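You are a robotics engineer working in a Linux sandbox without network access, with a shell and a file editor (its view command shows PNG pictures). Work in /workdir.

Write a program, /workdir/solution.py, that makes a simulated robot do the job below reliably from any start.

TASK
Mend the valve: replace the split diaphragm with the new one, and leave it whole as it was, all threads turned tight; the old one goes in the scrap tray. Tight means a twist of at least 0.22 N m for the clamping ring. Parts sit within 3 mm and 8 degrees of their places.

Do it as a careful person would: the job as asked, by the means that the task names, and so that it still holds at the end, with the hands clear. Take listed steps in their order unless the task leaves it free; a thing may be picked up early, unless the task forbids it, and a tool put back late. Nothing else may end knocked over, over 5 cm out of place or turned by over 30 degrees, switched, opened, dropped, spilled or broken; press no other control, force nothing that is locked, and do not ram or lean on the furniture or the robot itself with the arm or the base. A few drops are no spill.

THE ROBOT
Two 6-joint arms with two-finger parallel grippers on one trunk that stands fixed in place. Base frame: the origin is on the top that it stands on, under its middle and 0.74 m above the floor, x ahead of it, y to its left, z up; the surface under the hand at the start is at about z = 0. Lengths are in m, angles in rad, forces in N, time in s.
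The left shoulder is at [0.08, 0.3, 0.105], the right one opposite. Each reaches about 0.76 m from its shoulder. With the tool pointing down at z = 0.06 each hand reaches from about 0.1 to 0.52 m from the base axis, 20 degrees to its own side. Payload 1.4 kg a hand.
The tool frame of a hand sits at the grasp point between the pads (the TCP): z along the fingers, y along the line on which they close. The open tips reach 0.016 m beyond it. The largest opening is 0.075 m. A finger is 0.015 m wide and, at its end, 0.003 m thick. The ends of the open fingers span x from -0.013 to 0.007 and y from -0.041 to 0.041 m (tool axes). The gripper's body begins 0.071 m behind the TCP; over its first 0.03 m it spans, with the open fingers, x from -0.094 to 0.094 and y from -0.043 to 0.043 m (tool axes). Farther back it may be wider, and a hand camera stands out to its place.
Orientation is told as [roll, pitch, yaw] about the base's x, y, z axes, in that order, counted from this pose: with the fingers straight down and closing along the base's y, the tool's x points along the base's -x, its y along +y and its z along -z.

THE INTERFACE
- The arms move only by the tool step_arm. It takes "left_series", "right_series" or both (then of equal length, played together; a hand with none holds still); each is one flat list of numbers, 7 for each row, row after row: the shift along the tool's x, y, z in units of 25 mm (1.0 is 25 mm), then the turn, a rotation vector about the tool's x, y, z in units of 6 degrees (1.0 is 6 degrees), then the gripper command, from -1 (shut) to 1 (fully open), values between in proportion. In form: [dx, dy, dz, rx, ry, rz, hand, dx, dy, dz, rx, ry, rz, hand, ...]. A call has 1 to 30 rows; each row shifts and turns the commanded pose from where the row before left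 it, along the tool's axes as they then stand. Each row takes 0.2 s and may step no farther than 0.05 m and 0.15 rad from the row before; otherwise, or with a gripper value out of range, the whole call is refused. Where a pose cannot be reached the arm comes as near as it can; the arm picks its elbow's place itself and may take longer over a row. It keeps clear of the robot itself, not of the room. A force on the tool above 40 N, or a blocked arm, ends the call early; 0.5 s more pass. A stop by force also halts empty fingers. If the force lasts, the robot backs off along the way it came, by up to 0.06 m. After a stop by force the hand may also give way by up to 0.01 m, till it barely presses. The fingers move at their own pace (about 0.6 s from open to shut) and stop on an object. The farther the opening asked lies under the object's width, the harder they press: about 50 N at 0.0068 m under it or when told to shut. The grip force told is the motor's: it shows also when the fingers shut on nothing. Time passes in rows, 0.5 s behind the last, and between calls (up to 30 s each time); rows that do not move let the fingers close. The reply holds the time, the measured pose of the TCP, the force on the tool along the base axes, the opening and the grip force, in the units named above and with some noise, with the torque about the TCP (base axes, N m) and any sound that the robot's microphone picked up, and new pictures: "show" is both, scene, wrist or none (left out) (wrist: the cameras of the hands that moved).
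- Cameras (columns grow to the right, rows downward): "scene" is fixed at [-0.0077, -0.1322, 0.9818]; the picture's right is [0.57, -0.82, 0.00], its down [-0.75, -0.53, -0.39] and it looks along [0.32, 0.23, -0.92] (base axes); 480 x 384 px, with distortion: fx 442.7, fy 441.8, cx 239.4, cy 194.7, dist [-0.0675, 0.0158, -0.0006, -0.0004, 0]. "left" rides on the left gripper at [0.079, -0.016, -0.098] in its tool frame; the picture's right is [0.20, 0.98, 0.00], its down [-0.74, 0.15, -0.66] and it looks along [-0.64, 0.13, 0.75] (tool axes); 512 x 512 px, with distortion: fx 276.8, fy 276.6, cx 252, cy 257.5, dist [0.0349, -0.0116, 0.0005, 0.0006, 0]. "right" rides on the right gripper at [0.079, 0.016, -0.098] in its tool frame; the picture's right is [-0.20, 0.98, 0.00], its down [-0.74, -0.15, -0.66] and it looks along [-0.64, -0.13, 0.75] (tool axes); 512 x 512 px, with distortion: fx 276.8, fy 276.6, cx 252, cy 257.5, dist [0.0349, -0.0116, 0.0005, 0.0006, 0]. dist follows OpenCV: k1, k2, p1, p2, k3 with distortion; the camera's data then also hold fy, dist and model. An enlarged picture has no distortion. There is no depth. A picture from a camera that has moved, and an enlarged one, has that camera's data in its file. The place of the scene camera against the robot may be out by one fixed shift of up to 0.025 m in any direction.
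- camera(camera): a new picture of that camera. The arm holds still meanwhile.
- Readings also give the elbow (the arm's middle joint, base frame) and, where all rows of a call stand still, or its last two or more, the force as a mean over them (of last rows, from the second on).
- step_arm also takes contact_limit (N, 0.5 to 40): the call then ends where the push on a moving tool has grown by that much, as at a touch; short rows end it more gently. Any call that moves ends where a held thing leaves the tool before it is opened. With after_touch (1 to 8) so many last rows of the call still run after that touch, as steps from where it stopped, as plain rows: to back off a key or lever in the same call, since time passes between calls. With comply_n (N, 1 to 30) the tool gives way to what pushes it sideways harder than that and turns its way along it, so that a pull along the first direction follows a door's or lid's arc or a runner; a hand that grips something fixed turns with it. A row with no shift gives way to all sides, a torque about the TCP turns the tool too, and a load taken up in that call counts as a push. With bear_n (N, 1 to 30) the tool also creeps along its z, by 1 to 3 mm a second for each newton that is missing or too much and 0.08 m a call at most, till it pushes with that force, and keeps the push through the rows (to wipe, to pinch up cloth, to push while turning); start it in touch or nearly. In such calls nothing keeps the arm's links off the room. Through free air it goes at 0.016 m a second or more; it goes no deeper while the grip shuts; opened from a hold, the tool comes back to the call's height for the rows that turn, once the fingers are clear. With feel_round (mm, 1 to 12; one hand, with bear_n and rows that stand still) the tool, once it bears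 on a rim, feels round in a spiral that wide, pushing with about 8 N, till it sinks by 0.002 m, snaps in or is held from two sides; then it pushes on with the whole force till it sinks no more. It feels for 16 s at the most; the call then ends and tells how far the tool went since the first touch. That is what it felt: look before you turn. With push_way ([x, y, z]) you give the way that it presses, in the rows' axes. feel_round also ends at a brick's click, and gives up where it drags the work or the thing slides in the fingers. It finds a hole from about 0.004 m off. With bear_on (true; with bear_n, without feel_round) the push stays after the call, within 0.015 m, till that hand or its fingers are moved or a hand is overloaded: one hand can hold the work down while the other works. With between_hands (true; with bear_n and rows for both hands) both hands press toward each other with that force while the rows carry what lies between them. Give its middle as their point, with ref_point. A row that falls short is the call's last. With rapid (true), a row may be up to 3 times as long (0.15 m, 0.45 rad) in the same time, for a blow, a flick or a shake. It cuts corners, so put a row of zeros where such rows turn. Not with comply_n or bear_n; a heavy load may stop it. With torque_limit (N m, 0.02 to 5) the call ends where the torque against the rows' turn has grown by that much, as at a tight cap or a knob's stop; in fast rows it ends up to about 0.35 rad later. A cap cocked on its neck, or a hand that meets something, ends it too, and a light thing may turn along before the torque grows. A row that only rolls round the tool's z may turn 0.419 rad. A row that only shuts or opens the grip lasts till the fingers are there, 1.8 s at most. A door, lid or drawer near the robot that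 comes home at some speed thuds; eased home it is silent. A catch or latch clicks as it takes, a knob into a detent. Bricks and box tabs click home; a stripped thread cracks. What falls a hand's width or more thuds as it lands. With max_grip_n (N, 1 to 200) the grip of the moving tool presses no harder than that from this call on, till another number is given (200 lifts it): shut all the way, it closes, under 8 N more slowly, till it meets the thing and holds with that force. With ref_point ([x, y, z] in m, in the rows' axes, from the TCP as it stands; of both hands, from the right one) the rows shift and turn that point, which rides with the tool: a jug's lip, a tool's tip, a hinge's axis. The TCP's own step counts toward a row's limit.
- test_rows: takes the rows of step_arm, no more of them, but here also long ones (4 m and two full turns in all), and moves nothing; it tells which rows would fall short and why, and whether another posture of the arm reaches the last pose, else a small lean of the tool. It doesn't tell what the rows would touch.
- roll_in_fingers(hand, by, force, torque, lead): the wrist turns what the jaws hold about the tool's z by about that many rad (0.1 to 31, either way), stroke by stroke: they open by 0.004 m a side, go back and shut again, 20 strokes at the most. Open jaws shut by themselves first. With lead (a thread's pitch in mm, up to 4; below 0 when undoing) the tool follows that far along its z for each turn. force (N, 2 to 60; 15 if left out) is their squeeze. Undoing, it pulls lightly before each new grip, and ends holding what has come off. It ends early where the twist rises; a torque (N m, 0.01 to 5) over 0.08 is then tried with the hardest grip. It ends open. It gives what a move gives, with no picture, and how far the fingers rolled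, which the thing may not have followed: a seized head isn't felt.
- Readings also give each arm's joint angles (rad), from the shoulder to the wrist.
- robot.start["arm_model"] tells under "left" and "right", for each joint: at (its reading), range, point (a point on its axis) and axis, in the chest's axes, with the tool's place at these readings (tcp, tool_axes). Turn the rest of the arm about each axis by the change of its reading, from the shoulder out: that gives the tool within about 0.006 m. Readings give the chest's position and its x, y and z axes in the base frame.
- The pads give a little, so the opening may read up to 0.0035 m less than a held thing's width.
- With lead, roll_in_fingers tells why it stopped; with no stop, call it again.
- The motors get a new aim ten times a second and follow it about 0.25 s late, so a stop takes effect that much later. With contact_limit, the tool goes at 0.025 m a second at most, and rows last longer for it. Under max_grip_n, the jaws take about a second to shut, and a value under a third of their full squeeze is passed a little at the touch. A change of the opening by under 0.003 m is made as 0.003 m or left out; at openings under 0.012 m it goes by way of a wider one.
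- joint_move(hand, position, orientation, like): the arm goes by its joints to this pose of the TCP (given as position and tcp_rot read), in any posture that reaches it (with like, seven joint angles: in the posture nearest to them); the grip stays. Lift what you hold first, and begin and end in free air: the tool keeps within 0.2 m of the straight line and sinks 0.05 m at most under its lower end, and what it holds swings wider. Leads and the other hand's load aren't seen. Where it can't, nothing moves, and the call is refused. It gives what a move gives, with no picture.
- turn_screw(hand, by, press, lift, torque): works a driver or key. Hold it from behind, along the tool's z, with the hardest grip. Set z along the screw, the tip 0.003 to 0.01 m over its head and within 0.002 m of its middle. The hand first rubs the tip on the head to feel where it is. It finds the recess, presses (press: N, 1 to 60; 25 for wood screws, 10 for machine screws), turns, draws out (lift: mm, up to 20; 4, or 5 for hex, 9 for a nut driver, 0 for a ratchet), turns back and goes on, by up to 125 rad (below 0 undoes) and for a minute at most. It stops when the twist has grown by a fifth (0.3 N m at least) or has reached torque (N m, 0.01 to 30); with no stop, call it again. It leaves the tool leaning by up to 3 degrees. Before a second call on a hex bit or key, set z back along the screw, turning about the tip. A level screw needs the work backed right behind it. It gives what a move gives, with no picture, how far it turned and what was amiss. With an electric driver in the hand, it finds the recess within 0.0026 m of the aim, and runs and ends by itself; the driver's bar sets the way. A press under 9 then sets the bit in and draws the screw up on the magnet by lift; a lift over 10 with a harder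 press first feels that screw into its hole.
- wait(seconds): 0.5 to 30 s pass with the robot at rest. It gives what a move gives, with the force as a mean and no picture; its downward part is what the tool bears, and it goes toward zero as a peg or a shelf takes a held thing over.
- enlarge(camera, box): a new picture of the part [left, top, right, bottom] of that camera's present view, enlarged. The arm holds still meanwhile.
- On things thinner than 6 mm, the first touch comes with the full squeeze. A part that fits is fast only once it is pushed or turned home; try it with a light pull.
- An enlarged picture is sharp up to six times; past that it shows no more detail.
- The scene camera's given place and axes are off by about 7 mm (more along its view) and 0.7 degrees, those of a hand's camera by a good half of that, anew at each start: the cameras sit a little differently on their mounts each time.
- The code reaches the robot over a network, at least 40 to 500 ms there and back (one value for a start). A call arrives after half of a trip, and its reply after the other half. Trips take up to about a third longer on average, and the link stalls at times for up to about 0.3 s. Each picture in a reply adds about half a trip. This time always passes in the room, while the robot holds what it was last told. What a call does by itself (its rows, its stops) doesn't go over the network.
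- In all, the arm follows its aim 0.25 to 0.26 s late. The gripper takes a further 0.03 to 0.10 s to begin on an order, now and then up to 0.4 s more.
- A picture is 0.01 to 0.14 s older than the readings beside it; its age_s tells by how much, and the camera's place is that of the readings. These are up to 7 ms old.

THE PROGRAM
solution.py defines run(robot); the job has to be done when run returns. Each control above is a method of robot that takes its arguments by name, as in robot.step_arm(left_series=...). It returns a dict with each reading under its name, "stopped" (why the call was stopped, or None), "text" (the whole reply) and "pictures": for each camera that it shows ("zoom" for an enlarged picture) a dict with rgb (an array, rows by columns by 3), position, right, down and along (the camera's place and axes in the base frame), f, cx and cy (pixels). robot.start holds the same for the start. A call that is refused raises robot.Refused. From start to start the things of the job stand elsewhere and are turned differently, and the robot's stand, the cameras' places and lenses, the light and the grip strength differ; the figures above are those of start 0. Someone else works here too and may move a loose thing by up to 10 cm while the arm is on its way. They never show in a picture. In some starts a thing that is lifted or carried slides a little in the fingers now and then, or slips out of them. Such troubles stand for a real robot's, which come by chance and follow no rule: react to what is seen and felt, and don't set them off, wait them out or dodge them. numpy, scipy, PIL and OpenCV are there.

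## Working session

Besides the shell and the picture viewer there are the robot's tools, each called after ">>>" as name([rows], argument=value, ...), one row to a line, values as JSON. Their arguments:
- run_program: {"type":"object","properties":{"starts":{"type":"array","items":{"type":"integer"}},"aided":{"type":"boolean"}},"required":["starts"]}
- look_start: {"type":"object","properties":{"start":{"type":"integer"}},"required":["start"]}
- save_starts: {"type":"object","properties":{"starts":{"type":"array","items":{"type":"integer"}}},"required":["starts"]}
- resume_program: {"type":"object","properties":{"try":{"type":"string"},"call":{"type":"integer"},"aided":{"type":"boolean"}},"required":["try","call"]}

Start 0 reads:
clock: 0.0
left_position: [0.397, 0.294, 0.1176]
left_tcp_rot: [-0.01, 0.005, 0.005]
left_wrist_force: [-0.7, -0.7, -0.6]
left_wrist_torque: [0.0, 0.01, 0.0]
left_width: 0.0749
left_finger_force: 0.1
left_joint angles: [0.01, 0.431, 0.0, 1.33, 1.386, 1.56, 0.016]
left_elbow: [0.1901, 0.2992, 0.3449]
right_position: [0.3981, -0.2935, 0.1251]
right_tcp_rot: [0.014, 0.009, -0.004]
right_wrist_force: [0.5, 0.4, 0.5]
right_wrist_torque: [0.02, 0.01, 0.0]
right_width: 0.0749
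right_finger_force: 0.1
right_joint angles: [0.01, 0.442, 0.0, 1.285, 1.424, 1.557, 0.014]
right_elbow: [0.1929, -0.299, 0.3438]
chest position: [0.0001, -0.0002, 0.105]
chest axes: [[1.0, 0.0, 0.0], [0.0, 1.0, 0.0], [0.0, 0.0, 1.0]]
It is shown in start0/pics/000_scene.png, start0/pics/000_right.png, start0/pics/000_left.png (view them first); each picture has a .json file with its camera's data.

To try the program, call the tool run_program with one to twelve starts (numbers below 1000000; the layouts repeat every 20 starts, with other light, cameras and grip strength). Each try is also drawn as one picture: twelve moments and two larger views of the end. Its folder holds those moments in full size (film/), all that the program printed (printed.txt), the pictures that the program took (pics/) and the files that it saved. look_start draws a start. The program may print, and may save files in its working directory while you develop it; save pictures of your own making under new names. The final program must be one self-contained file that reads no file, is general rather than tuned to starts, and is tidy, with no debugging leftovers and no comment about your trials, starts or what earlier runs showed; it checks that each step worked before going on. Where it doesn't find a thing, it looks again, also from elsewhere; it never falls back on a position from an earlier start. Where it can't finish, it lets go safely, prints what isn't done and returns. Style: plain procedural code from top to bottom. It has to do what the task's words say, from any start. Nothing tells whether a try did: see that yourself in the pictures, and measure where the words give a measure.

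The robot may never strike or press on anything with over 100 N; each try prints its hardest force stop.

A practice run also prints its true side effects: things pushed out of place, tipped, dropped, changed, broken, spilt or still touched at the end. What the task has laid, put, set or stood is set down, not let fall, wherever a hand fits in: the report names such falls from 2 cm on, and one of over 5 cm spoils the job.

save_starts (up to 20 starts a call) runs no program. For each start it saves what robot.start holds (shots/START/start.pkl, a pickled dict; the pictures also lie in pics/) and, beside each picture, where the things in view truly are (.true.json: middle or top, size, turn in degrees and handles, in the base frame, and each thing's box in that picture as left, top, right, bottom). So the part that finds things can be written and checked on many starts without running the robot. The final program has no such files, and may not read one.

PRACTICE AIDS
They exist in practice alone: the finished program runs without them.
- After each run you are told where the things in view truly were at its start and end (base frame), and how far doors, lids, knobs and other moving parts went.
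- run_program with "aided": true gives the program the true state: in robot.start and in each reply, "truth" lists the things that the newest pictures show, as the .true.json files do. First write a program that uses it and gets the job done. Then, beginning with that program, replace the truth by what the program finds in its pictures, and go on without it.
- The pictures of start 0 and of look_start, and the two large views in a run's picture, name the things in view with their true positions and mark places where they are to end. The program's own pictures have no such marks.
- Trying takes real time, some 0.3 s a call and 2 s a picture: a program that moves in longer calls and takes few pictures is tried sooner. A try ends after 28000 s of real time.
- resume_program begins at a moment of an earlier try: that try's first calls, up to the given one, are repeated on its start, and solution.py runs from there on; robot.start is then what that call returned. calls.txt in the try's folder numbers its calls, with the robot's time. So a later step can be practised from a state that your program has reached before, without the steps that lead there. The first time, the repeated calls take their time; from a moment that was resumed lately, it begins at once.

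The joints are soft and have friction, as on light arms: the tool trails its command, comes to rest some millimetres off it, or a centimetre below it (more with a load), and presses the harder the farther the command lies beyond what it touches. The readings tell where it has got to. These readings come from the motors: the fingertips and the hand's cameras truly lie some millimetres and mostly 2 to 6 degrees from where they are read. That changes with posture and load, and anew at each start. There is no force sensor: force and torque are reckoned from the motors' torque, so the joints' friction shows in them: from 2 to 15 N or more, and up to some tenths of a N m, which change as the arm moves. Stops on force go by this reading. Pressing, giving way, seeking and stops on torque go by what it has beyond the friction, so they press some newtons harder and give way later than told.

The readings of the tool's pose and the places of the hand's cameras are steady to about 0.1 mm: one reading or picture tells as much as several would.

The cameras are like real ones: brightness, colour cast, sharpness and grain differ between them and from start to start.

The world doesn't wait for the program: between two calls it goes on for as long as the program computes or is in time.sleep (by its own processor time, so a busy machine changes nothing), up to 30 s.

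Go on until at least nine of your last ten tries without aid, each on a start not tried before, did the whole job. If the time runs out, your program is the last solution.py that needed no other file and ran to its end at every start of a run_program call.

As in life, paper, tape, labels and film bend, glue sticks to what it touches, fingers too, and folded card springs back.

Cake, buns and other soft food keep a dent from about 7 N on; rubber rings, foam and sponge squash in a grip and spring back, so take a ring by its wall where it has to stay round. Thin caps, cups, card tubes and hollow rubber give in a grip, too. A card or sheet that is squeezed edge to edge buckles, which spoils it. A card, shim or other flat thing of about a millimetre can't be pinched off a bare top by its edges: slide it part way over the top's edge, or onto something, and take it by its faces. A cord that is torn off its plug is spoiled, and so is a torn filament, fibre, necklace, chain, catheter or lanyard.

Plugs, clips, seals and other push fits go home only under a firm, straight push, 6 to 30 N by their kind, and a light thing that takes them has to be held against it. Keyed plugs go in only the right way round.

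```bash
cd /workdir; ls -laR . | head -50; cat start0/pics/*.json; nproc; free -g; python3 -V; python3 -c "import cv2, scipy, numpy; print(cv2.__version__, scipy.__version__, numpy.__version__)"
```

```text
.:
total 16
drwxr-xr-x  4 agent agent 4096 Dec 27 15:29 .
drwxr-xr-x 22 root  root  4096 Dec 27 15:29 ..
drwxr-xr-x  2 agent agent 4096 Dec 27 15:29 pics
drwxr-xr-x  3 agent agent 4096 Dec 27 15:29 start0

./pics:
total 8
drwxr-xr-x 2 agent agent 4096 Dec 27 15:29 .
drwxr-xr-x 4 agent agent 4096 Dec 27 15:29 ..

./start0:
total 12
drwxr-xr-x 3 agent agent 4096 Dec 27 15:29 .
drwxr-xr-x 4 agent agent 4096 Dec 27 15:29 ..
drwxr-xr-x 2 agent agent 4096 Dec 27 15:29 pics

./start0/pics:
total 888
drwxr-xr-x 2 agent agent   4096 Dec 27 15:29 .
drwxr-xr-x 3 agent agent   4096 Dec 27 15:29 ..
-rw-r--r-- 1 agent agent    276 Jan  1  1970 000_left.json
-rw-r--r-- 1 agent agent 325637 Jan  1  1970 000_left.png
-rw-r--r-- 1 agent agent    277 Jan  1  1970 000_right.json
-rw-r--r-- 1 agent agent 263594 Jan  1  1970 000_right.png
-rw-r--r-- 1 agent agent    278 Jan  1  1970 000_scene.json
-rw-r--r-- 1 agent agent 294482 Jan  1  1970 000_scene.png
{"position": [0.3189, 0.2771, 0.217], "right": [-0.2077, 0.9781, -0.0088], "down": [0.7418, 0.1634, 0.6504], "along": [0.6376, 0.1286, -0.7596], "f": 276.8, "cx": 252.0, "cy": 257.5, "fy": 276.6, "dist": [0.0349, -0.0116, 0.0005, 0.0006, 0], "model": "radial", "age_s": 0.014}{"position": [0.3215, -0.2789, 0.2233], "right": [0.2064, 0.9784, 0.0105], "down": [0.7447, -0.1641, 0.647], "along": [0.6347, -0.1257, -0.7625], "f": 276.8, "cx": 252.0, "cy": 257.5, "fy": 276.6, "dist": [0.0349, -0.0116, 0.0005, 0.0006, 0], "model": "radial", "age_s": 0.033}{"position": [-0.0077, -0.1322, 0.9818], "right": [0.5724, -0.82, 0.0], "down": [-0.7538, -0.5262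, -0.3935], "along": [0.3227, 0.2252, -0.9193], "f": 442.7, "cx": 239.4, "cy": 194.7, "fy": 441.8, "dist": [-0.0675, 0.0158, -0.0006, -0.0004, 0], "model": "radial", "age_s": 0.026}2
               total        used        free      shared  buff/cache   available
Mem:               3           0           3           0           0           3
Swap:              0           0           0
Python 3.13.15
4.12.0 1.16.1 2.3.5
```

View /workdir/start0/pics/000_scene.png

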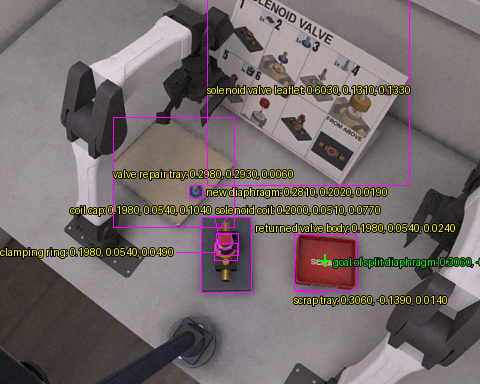

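View /workdir/start0/pics/000_right.png

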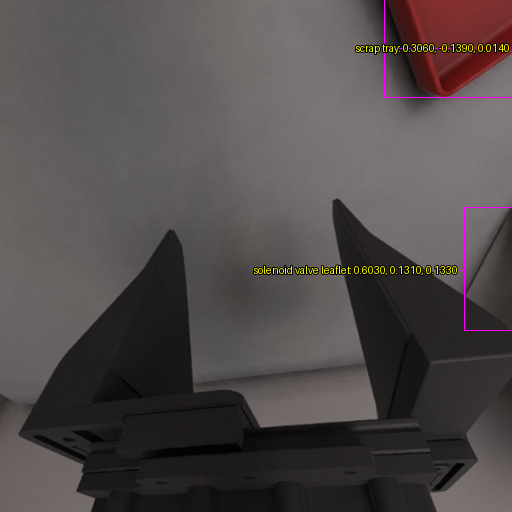

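View /workdir/start0/pics/000_left.png

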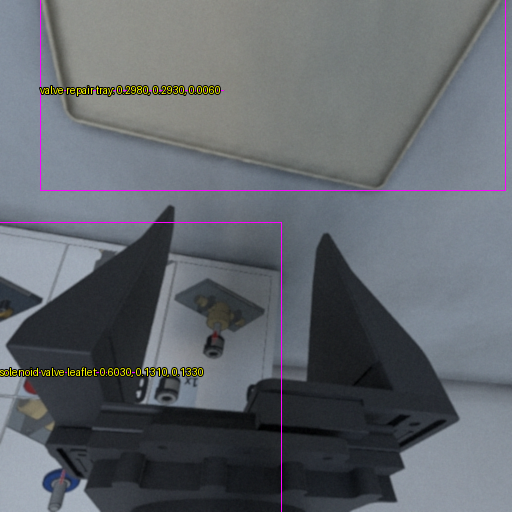

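>>> save_starts(starts=[0,1,2,3,4,5,6,7,8,9,10,11,12,13,14,15,16,17,18,19])

```text
shots/0: start.pkl, pics/000_scene.true.json, pics/000_right.true.json, pics/000_left.true.json
shots/1: start.pkl, pics/000_scene.true.json, pics/000_right.true.json, pics/000_left.true.json
shots/2: start.pkl, pics/000_scene.true.json, pics/000_right.true.json, pics/000_left.true.json
shots/3: start.pkl, pics/000_scene.true.json, pics/000_right.true.json, pics/000_left.true.json
shots/4: start.pkl, pics/000_scene.true.json, pics/000_right.true.json, pics/000_left.true.json
shots/5: start.pkl, pics/000_scene.true.json, pics/000_right.true.json, pics/000_left.true.json
shots/6: start.pkl, pics/000_scene.true.json, pics/000_right.true.json, pics/000_left.true.json
shots/7: start.pkl, pics/000_scene.true.json, pics/000_right.true.json, pics/000_left.true.json
shots/8: start.pkl, pics/000_scene.true.json, pics/000_right.true.json, pics/000_left.true.json
shots/9: start.pkl, pics/000_scene.true.json, pics/000_right.true.json, pics/000_left.true.json
shots/10: start.pkl, pics/000_scene.true.json, pics/000_right.true.json, pics/000_left.true.json
shots/11: start.pkl, pics/000_scene.true.json, pics/000_right.true.json, pics/000_left.true.json
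shots/12: start.pkl, pics/000_scene.true.json, pics/000_right.true.json, pics/000_left.true.json
shots/13: start.pkl, pics/000_scene.true.json, pics/000_right.true.json, pics/000_left.true.json
shots/14: start.pkl, pics/000_scene.true.json, pics/000_right.true.json, pics/000_left.true.json
shots/15: start.pkl, pics/000_scene.true.json, pics/000_right.true.json, pics/000_left.true.json
shots/16: start.pkl, pics/000_scene.true.json, pics/000_right.true.json, pics/000_left.true.json
shots/17: start.pkl, pics/000_scene.true.json, pics/000_right.true.json, pics/000_left.true.json
shots/18: start.pkl, pics/000_scene.true.json, pics/000_right.true.json, pics/000_left.true.json
shots/19: start.pkl, pics/000_scene.true.json, pics/000_right.true.json, pics/000_left.true.json
```

```bash
cd /workdir; cat > solution.py <<'EOF'
import pickle
def run(robot):
    print({k:v for k,v in robot.start.items() if k!='pictures'})
    print([m for m in dir(robot) if not m.startswith('_')])
    for box in ([205,0,415,190],[215,0,305,80],[280,20,380,110],[205,50,295,130],[260,80,380,185],[190,205,265,300],[170,165,225,215]):
        r=robot.enlarge(camera='scene',box=box)
        print(r['text'])
        print({k:(v if k!='rgb' else v.shape) for k,v in r['pictures']['zoom'].items()})
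EOF
```

```text
(no output)
```

>>> run_program(starts=[0], aided=true)

```text
start 0: the program ran to its end; ended at 2 s after 7 calls; force stops 0; side effects: none; picture: runs/002_start0/film.png
truly, at the start (base frame, m): returned valve body middle [0.198, 0.054, 0.024], turned -145.0 degrees; new diaphragm middle [0.281, 0.202, 0.019], turned 41.0 degrees; solenoid coil middle [0.2, 0.051, 0.077], turned -145.0 degrees; clamping ring middle [0.198, 0.054, 0.049], turned -145.0 degrees; coil cap middle [0.198, 0.054, 0.104], turned -145.0 degrees; scrap tray top [0.306, -0.139, 0.004], turned -61.0 degrees; valve repair tray middle [0.298, 0.293, 0.006], turned -94.0 degrees; scrap tray middle [0.306, -0.139, 0.014], turned -61.0 degrees; solenoid valve leaflet middle [0.603, 0.131, 0.133], turned -94.0 degrees
truly, at the end (base frame, m): returned valve body middle [0.198, 0.054, 0.024], turned -145.0 degrees; new diaphragm middle [0.281, 0.202, 0.019], turned 41.0 degrees; solenoid coil middle [0.2, 0.051, 0.077], turned -145.0 degrees; clamping ring middle [0.198, 0.054, 0.049], turned -145.0 degrees; coil cap middle [0.198, 0.054, 0.104], turned -145.0 degrees; scrap tray top [0.306, -0.139, 0.004], turned -61.0 degrees; valve repair tray middle [0.298, 0.293, 0.006], turned -94.0 degrees; scrap tray middle [0.306, -0.139, 0.014], turned -61.0 degrees; solenoid valve leaflet middle [0.603, 0.131, 0.133], turned -94.0 degrees
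], [-0.0106, 0.9999, 0.0], [0.0, 0.0, 0.0], [-0.0106, 0.9999, 0.0], [-0.0106, 0.9999, 0.0], [-0.9999, -0.0106, 0.0088], [-0.0089, 0.0134, -0.9999]], 'slides': [False, False, False, False, False, False, False], 'tcp': [0.3982, -0.2936, 0.0201], 'tool_axes': [[-1.0, 0.0028, 0.009], [0.0029, 0.9999, 0.0133], [-0.0089, 0.0134, -0.9999]]}}}
['Refused', 'start']
1.97 times; it has an f, cx and cy of its own
{'position': array([-0.0077, -0.1322,  0.9818]), 'right': array([ 0.5724, -0.82  ,  0.    ]), 'down': array([-0.7538, -0.5262, -0.3935]), 'along': array([ 0.3227,  0.2252, -0.9193]), 'f': 872.7, 'cx': 97.0, 'cy': 393.2, 'age_s': 0.032, 'rgb': (384, 480, 3)}
4.67 times; it has an f, cx and cy of its own
{'position': array([-0.0077, -0.1322,  0.9818]), 'right': array([ 0.5724, -0.82  ,  0.    ]), 'down': array([-0.7538, -0.5262, -0.3935]), 'along': array([ 0.3227,  0.2252, -0.9193]), 'f': 2066.2, 'cx': 142.2, 'cy': 922.8, 'age_s': 0.048, 'rgb': (384, 480, 3)}
4.14 times; it has an f, cx and cy of its own
{'position': array([-0.0077, -0.1322,  0.9818]), 'right': array([ 0.5724, -0.82  ,  0.    ]), 'down': array([-0.7538, -0.5262, -0.3935]), 'along': array([ 0.3227,  0.2252, -0.9193]), 'f': 1831.8, 'cx': -140.3, 'cy': 736.2, 'age_s': 0.021, 'rgb': (384, 480, 3)}
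4.73 times; it has an f, cx and cy of its own
{'position': array([-0.0077, -0.1322,  0.9818]), 'right': array([ 0.5724, -0.82  ,  0.    ]), 'down': array([-0.7538, -0.5262, -0.3935]), 'along': array([ 0.3227,  0.2252, -0.9193]), 'f': 2094.1, 'cx': 189.1, 'cy': 691.0, 'age_s': 0.023, 'rgb': (384, 480, 3)}
3.60 times; it has an f, cx and cy of its own
{'position': array([-0.0077, -0.1322,  0.9818]), 'right': array([ 0.5724, -0.82  ,  0.    ]), 'down': array([-0.7538, -0.5262, -0.3935]), 'along': array([ 0.3227,  0.2252, -0.9193]), 'f': 1595.8, 'cx': -53.6, 'cy': 418.8, 'age_s': 0.039, 'rgb': (384, 480, 3)}
4.01 times; it has an f, cx and cy of its own
{'position': array([-0.0077, -0.1322,  0.9818]), 'right': array([ 0.5724, -0.82  ,  0.    ]), 'down': array([-0.7538, -0.5262, -0.3935]), 'along': array([ 0.3227,  0.2252, -0.9193]), 'f': 1777.0, 'cx': 287.9, 'cy': -41.7, 'age_s': 0.022, 'rgb': (384, 480, 3)}
7.65 times; it has an f, cx and cy of its own
{'position': array([-0.0077, -0.1322,  0.9818]), 'right': array([ 0.5724, -0.82  ,  0.    ]), 'down': array([-0.7538, -0.5262, -0.3935]), 'along': array([ 0.3227,  0.2252, -0.9193]), 'f': 3387.0, 'cx': 560.8, 'cy': 228.0, 'age_s': 0.048, 'rgb': (384, 480, 3)}
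```

```bash
cd /workdir; ls -R runs | head -50; cat runs/002_start0/printed.txt | head -c 6000; cat runs/002_start0/calls.txt; cat shots/0/pics/000_scene.true.json
```

```text
runs:
002_start0

runs/002_start0:
calls.txt
film
film.png
pics
printed.txt
solution.py

runs/002_start0/film:
00_0s.png
01_0s.png
02_0s.png
03_0s.png
04_0s.png
05_0s.png
06_2s.png
07_2s.png
08_2s.png
09_2s.png
10_2s.png
11_2s.png

runs/002_start0/pics:
000_left.json
000_left.png
000_right.json
000_right.png
000_scene.json
000_scene.png
001_zoom.json
001_zoom.png
002_zoom.json
002_zoom.png
003_zoom.json
003_zoom.png
004_zoom.json
004_zoom.png
005_zoom.json
005_zoom.png
006_zoom.json
006_zoom.png
007_zoom.json
007_zoom.png
{'stopped': None, 'text': 'clock: 0.0\nleft_position: [0.397, 0.294, 0.1176]\nleft_tcp_rot: [-0.01, 0.005, 0.005]\nleft_wrist_force: [-0.7, -0.7, -0.6]\nleft_wrist_torque: [0.0, 0.01, 0.0]\nleft_width: 0.0749\nleft_finger_force: 0.1\nleft_joint angles: [0.01, 0.431, 0.0, 1.33, 1.386, 1.56, 0.016]\nleft_elbow: [0.1901, 0.2992, 0.3449]\nright_position: [0.3981, -0.2935, 0.1251]\nright_tcp_rot: [0.014, 0.009, -0.004]\nright_wrist_force: [0.5, 0.4, 0.5]\nright_wrist_torque: [0.02, 0.01, 0.0]\nright_width: 0.0749\nright_finger_force: 0.1\nright_joint angles: [0.01, 0.442, 0.0, 1.285, 1.424, 1.557, 0.014]\nright_elbow: [0.1929, -0.299, 0.3438]\nchest position: [0.0001, -0.0002, 0.105]\nchest axes: [[1.0, 0.0, 0.0], [0.0, 1.0, 0.0], [0.0, 0.0, 1.0]]', 'clock': 0.0, 'left_position': [0.397, 0.294, 0.1176], 'left_tcp_rot': [-0.01, 0.005, 0.005], 'left_wrist_force': [-0.7, -0.7, -0.6], 'left_wrist_torque': [0.0, 0.01, 0.0], 'left_width': 0.0749, 'left_finger_force': 0.1, 'left_joint angles': [0.01, 0.431, 0.0, 1.33, 1.386, 1.56, 0.016], 'left_elbow': [0.1901, 0.2992, 0.3449], 'right_position':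 [0.3981, -0.2935, 0.1251], 'right_tcp_rot': [0.014, 0.009, -0.004], 'right_wrist_force': [0.5, 0.4, 0.5], 'right_wrist_torque': [0.02, 0.01, 0.0], 'right_width': 0.0749, 'right_finger_force': 0.1, 'right_joint angles': [0.01, 0.442, 0.0, 1.285, 1.424, 1.557, 0.014], 'right_elbow': [0.1929, -0.299, 0.3438], 'chest position': [0.0001, -0.0002, 0.105], 'chest axes': [[1.0, 0.0, 0.0], [0.0, 1.0, 0.0], [0.0, 0.0, 1.0]], 'truth': [{'name': 'returned valve body', 'centre': [0.198, 0.054, 0.024], 'size': [0.17, 0.11, 0.048], 'yaw': -145.0, 'tilt': 0, 'foot_top_z': [0.0, 0.048]}, {'name': 'new diaphragm', 'centre': [0.281, 0.202, 0.019], 'size': [0.033, 0.033, 0.028], 'yaw': 41.0, 'tilt': 0, 'foot_top_z': [0.005, 0.033]}, {'name': 'solenoid coil', 'centre': [0.2, 0.051, 0.077], 'size': [0.038, 0.045, 0.037], 'yaw': -145.0, 'tilt': 0, 'foot_top_z': [0.059, 0.096]}, {'name': 'clamping ring', 'centre': [0.198, 0.054, 0.049], 'size': [0.05, 0.05, 0.02], 'yaw': -145.0, 'tilt': 0, 'foot_top_z': [0.039, 0.059]}, {'name': 'coil cap', 'centre': [0.198, 0.054, 0.104], 'size': [0.026, 0.026, 0.014], 'yaw': -145.0, 'tilt': 0, 'foot_top_z': [0.097, 0.111]}, {'name': 'scrap tray', 'top': [0.306, -0.139, 0.004], 'size': [0.12, 0.1], 'yaw': -61.0}, {'name': 'valve repair tray', 'centre': [0.298, 0.293, 0.006], 'size': [0.24, 0.21, 0.011], 'yaw': -94.0, 'tilt': 0, 'foot_top_z': [0.0, 0.011]}, {'name': 'scrap tray', 'centre': [0.306, -0.139, 0.014], 'size': [0.13, 0.11, 0.028], 'yaw': -61.0, 'tilt': 0, 'foot_top_z': [0.0, 0.028]}, {'name': 'solenoid valve leaflet', 'centre': [0.603, 0.131, 0.133], 'size': [0.42, 0.193, 0.265], 'yaw': -94.0, 'tilt': 0, 'foot_top_z': [0.0, 0.265]}], 'arm_model': {'left': {'at': [0.01065, 0.4311, 0.0, 1.32924, 1.38579, 1.56085, 0.01606], 'range': [[-2.58309, 3.01942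], [-1.53589, 2.05949], [0.0, 0.0], [0.03491, 3.05433], [-1.53589, 1.53589], [0.03491, 3.10669], [-2.05949, 2.05949]], 'point': [[0.06, 0.3, -0.0409], [0.08, 0.2998, 0.0], [0.08, 0.2998, 0.0], [0.1903, 0.2986, 0.2399], [0.4422, 0.2959, 0.2526], [0.4814, 0.2955, 0.1785], [0.4417, 0.2956, 0.1433]], 'axis': [[0.0, 0.0, -1.0], [0.0106, 0.9999, 0.0], [0.0, 0.0, 0.0], [0.0106, 0.9999, 0.0], [0.0106, 0.9999, 0.0], [0.9999, -0.0106, -0.0046], [0.0047, 0.0098, 0.9999]], 'slides': [False, False, False, False, False, False, False], 'tcp': [0.3971, 0.2941, 0.0126], 'tool_axes': [[-1.0, -0.0055, 0.0047], [-0.0056, 0.9999, -0.0098], [-0.0047, -0.0098, -0.9999]]}, 'right': {'at': [0.01065, 0.44227, 0.0, 1.28404, 1.42401, 1.55736, 0.01344], 'range': [[-2.58309, 3.01942], [-1.53589, 2.05949], [0.0, 0.0], [0.03491, 3.05433], [-1.53589, 1.53589], [0.03491, 3.10669], [-2.05949, 2.05949]], 'point': [[0.06, -0.3, -0.0409], [0.08, -0.2998, 0.0], [0.08, -0.2998, 0.0], [0.193, -0.2986, 0.2386], [0.4443, -0.2959, 0.26], [0.4831, -0.2955, 0.1856], [0.4433, -0.2955, 0.1507]], 'axis': [[0.0, 0.0, 1.0], [-0.0106, 0.9999, 0.0], [0.0, 0.0, 0.0], [-0.0106, 0.9999, 0.0], [-0.0106, 0.9999, 0.0], [-0.9999, -0.0106, 0.0088], [-0.0089, 0.0134, -0.9999]], 'slides': [False, False, False, False, False, False, False], 'tcp': [0.3982, -0.2936, 0.0201], 'tool_axes': [[-1.0, 0.0028, 0.009], [0.0029, 0.9999, 0.0133], [-0.0089, 0.0134, -0.9999]]}}}
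['Refused', 'start']
1.97 times; it has an f, cx and cy of its own
{'position': array([-0.0077, -0.1322,  0.9818]), 'right': array([ 0.5724, -0.82  ,  0.    ]), 'down': array([-0.7538, -0.5262, -0.3935]), 'along': array([ 0.3227,  0.2252, -0.9193]), 'f': 872.7, 'cx': 97.0, 'cy': 393.2, 'age_s': 0.032, 'rgb': (384, 480, 3)}
4.67 times; it has an f, cx and cy of its own
{'position': array([-0.0077, -0.1322,  0.9818]), 'right': array([ 0.5724, -0.82  ,  0.    ]), 'down': array([-0.7538, -0.5262, -0.3935]), 'along': array([ 0.3227,  0.2252, -0.9193]), 'f': 2066.2, 'cx': 142.2, 'cy': 922.8, 'age_s': 0.048, 'rgb': (384, 480, 3)}
4.14 times; it has an f, cx and cy of its own
{'position': array([-0.0077, -0.1322,  0.9818]), 'right': array([ 0.5724, -0.82  ,  0.    ]), 'down': array([-0.7538, -0.5262, -0.3935]), 'along': array([ 0.3227,  0.2252, -0.9193]), 'f': 1831.8, 'cx': -140.3, 'cy': 736.2, 'age_s': 0.021, 'rgb': (384, 480, 3)}
4.73 times; it has an f, cx and cy of its own
{'position': array([-0.0077, -0.1322,  0.9818]), 'right': array([ 0.5724, -0.82  ,  0.    ]), 'down': array([-0.7538, -0.5262, -0.3935]), 'along': array([ 0.3227,  0.2252, -0.9193]), 'f': 2094.1, 'cx': 189.1, 'cy': 691.0, 'age_s': 0.023, 'rgb': (384, 480, 3)}
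3.60 times; it has an f, cx and cy of its own
{'position': array([-0.0077, -0.1322,  0.9818]), 'right': array([ 0.5724, -0.82  ,  0.    ]), 'down': array([-0.7538, -0.5262, -0.3935]), 'along': array([ 0.3227,  0.2252, -0.9193]), 'f': 1595.8, 'cx': -53.6, 'cy': 418.8, 'age_s': 0.039, 'rgb': (384, 480, 3)}
4.01 times; it has an f, cx and cy of its own
{'position': array([-0.0077, -0.1322,  0.9818]), 'right': array([ 0.5724, -0.1 0.1 s enlarge
2 0.5 s enlarge
3 0.8 s enlarge
4 1.2 s enlarge
5 1.6 s enlarge
6 1.9 s enlarge
7 2.3 s enlarge
{"time_s": 0.0, "things": [{"name": "returned valve body", "centre": [0.198, 0.054, 0.024], "size": [0.17, 0.11, 0.048], "yaw": -145.0, "tilt": 0, "foot_top_z": [0.0, 0.048], "box": [201, 217, 251, 292]}, {"name": "new diaphragm", "centre": [0.281, 0.202, 0.019], "size": [0.033, 0.033, 0.028], "yaw": 41.0, "tilt": 0, "foot_top_z": [0.005, 0.033], "box": [189, 185, 202, 198]}, {"name": "solenoid coil", "centre": [0.2, 0.051, 0.077], "size": [0.038, 0.045, 0.037], "yaw": -145.0, "tilt": 0, "foot_top_z": [0.059, 0.096], "box": [216, 233, 238, 255]}, {"name": "clamping ring", "centre": [0.198, 0.054, 0.049], "size": [0.05, 0.05, 0.02], "yaw": -145.0, "tilt": 0, "foot_top_z": [0.039, 0.059], "box": [214, 243, 237, 260]}, {"name": "coil cap", "centre": [0.198, 0.054, 0.104], "size": [0.026, 0.026, 0.014], "yaw": -145.0, "tilt": 0, "foot_top_z": [0.097, 0.111], "box": [218, 234, 231, 248]}, {"name": "scrap tray", "top": [0.306, -0.139, 0.004], "size": [0.12, 0.1], "yaw": -61.0}, {"name": "valve repair tray", "centre": [0.298, 0.293, 0.006], "size": [0.24, 0.21, 0.011], "yaw": -94.0, "tilt": 0, "foot_top_z": [0.0, 0.011], "box": [113, 117, 234, 227]}, {"name": "scrap tray", "centre": [0.306, -0.139, 0.014], "size": [0.13, 0.11, 0.028], "yaw": -61.0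, "tilt": 0, "foot_top_z": [0.0, 0.028], "box": [294, 234, 356, 290]}, {"name": "solenoid valve leaflet", "centre": [0.603, 0.131, 0.133], "size": [0.42, 0.193, 0.265], "yaw": -94.0, "tilt": 0, "foot_top_z": [0.0, 0.265], "box": [207, -4, 409, 185]}]}
```

View /workdir/runs/002_start0/pics/001_zoom.png

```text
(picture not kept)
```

```bash
cd /workdir; mkdir -p v; cat > mont.py <<'EOF'
import sys, cv2, numpy as np
def mont(files,out,cols=3,scale=1.0):
    ims=[cv2.imread(f) if isinstance(f,str) else f for f in files]
    ims=[cv2.resize(i,None,fx=scale,fy=scale,interpolation=cv2.INTER_CUBIC if scale>1 else cv2.INTER_AREA) for i in ims]
    h=max(i.shape[0] for i in ims); w=max(i.shape[1] for i in ims)
    rows=(len(ims)+cols-1)//cols
    M=np.zeros((rows*h,cols*w,3),np.uint8)
    for k,i in enumerate(ims):
        M[k//cols*h:k//cols*h+i.shape[0],k%cols*w:k%cols*w+i.shape[1]]=i
    cv2.imwrite(out,M)
if __name__=='__main__':
    mont(sys.argv[4:],sys.argv[1],int(sys.argv[2]),float(sys.argv[3]))
EOF
python3 mont.py v/a.png 2 1.5 runs/002_start0/pics/00[2-7]_zoom.png
```

```text
(no output)
```

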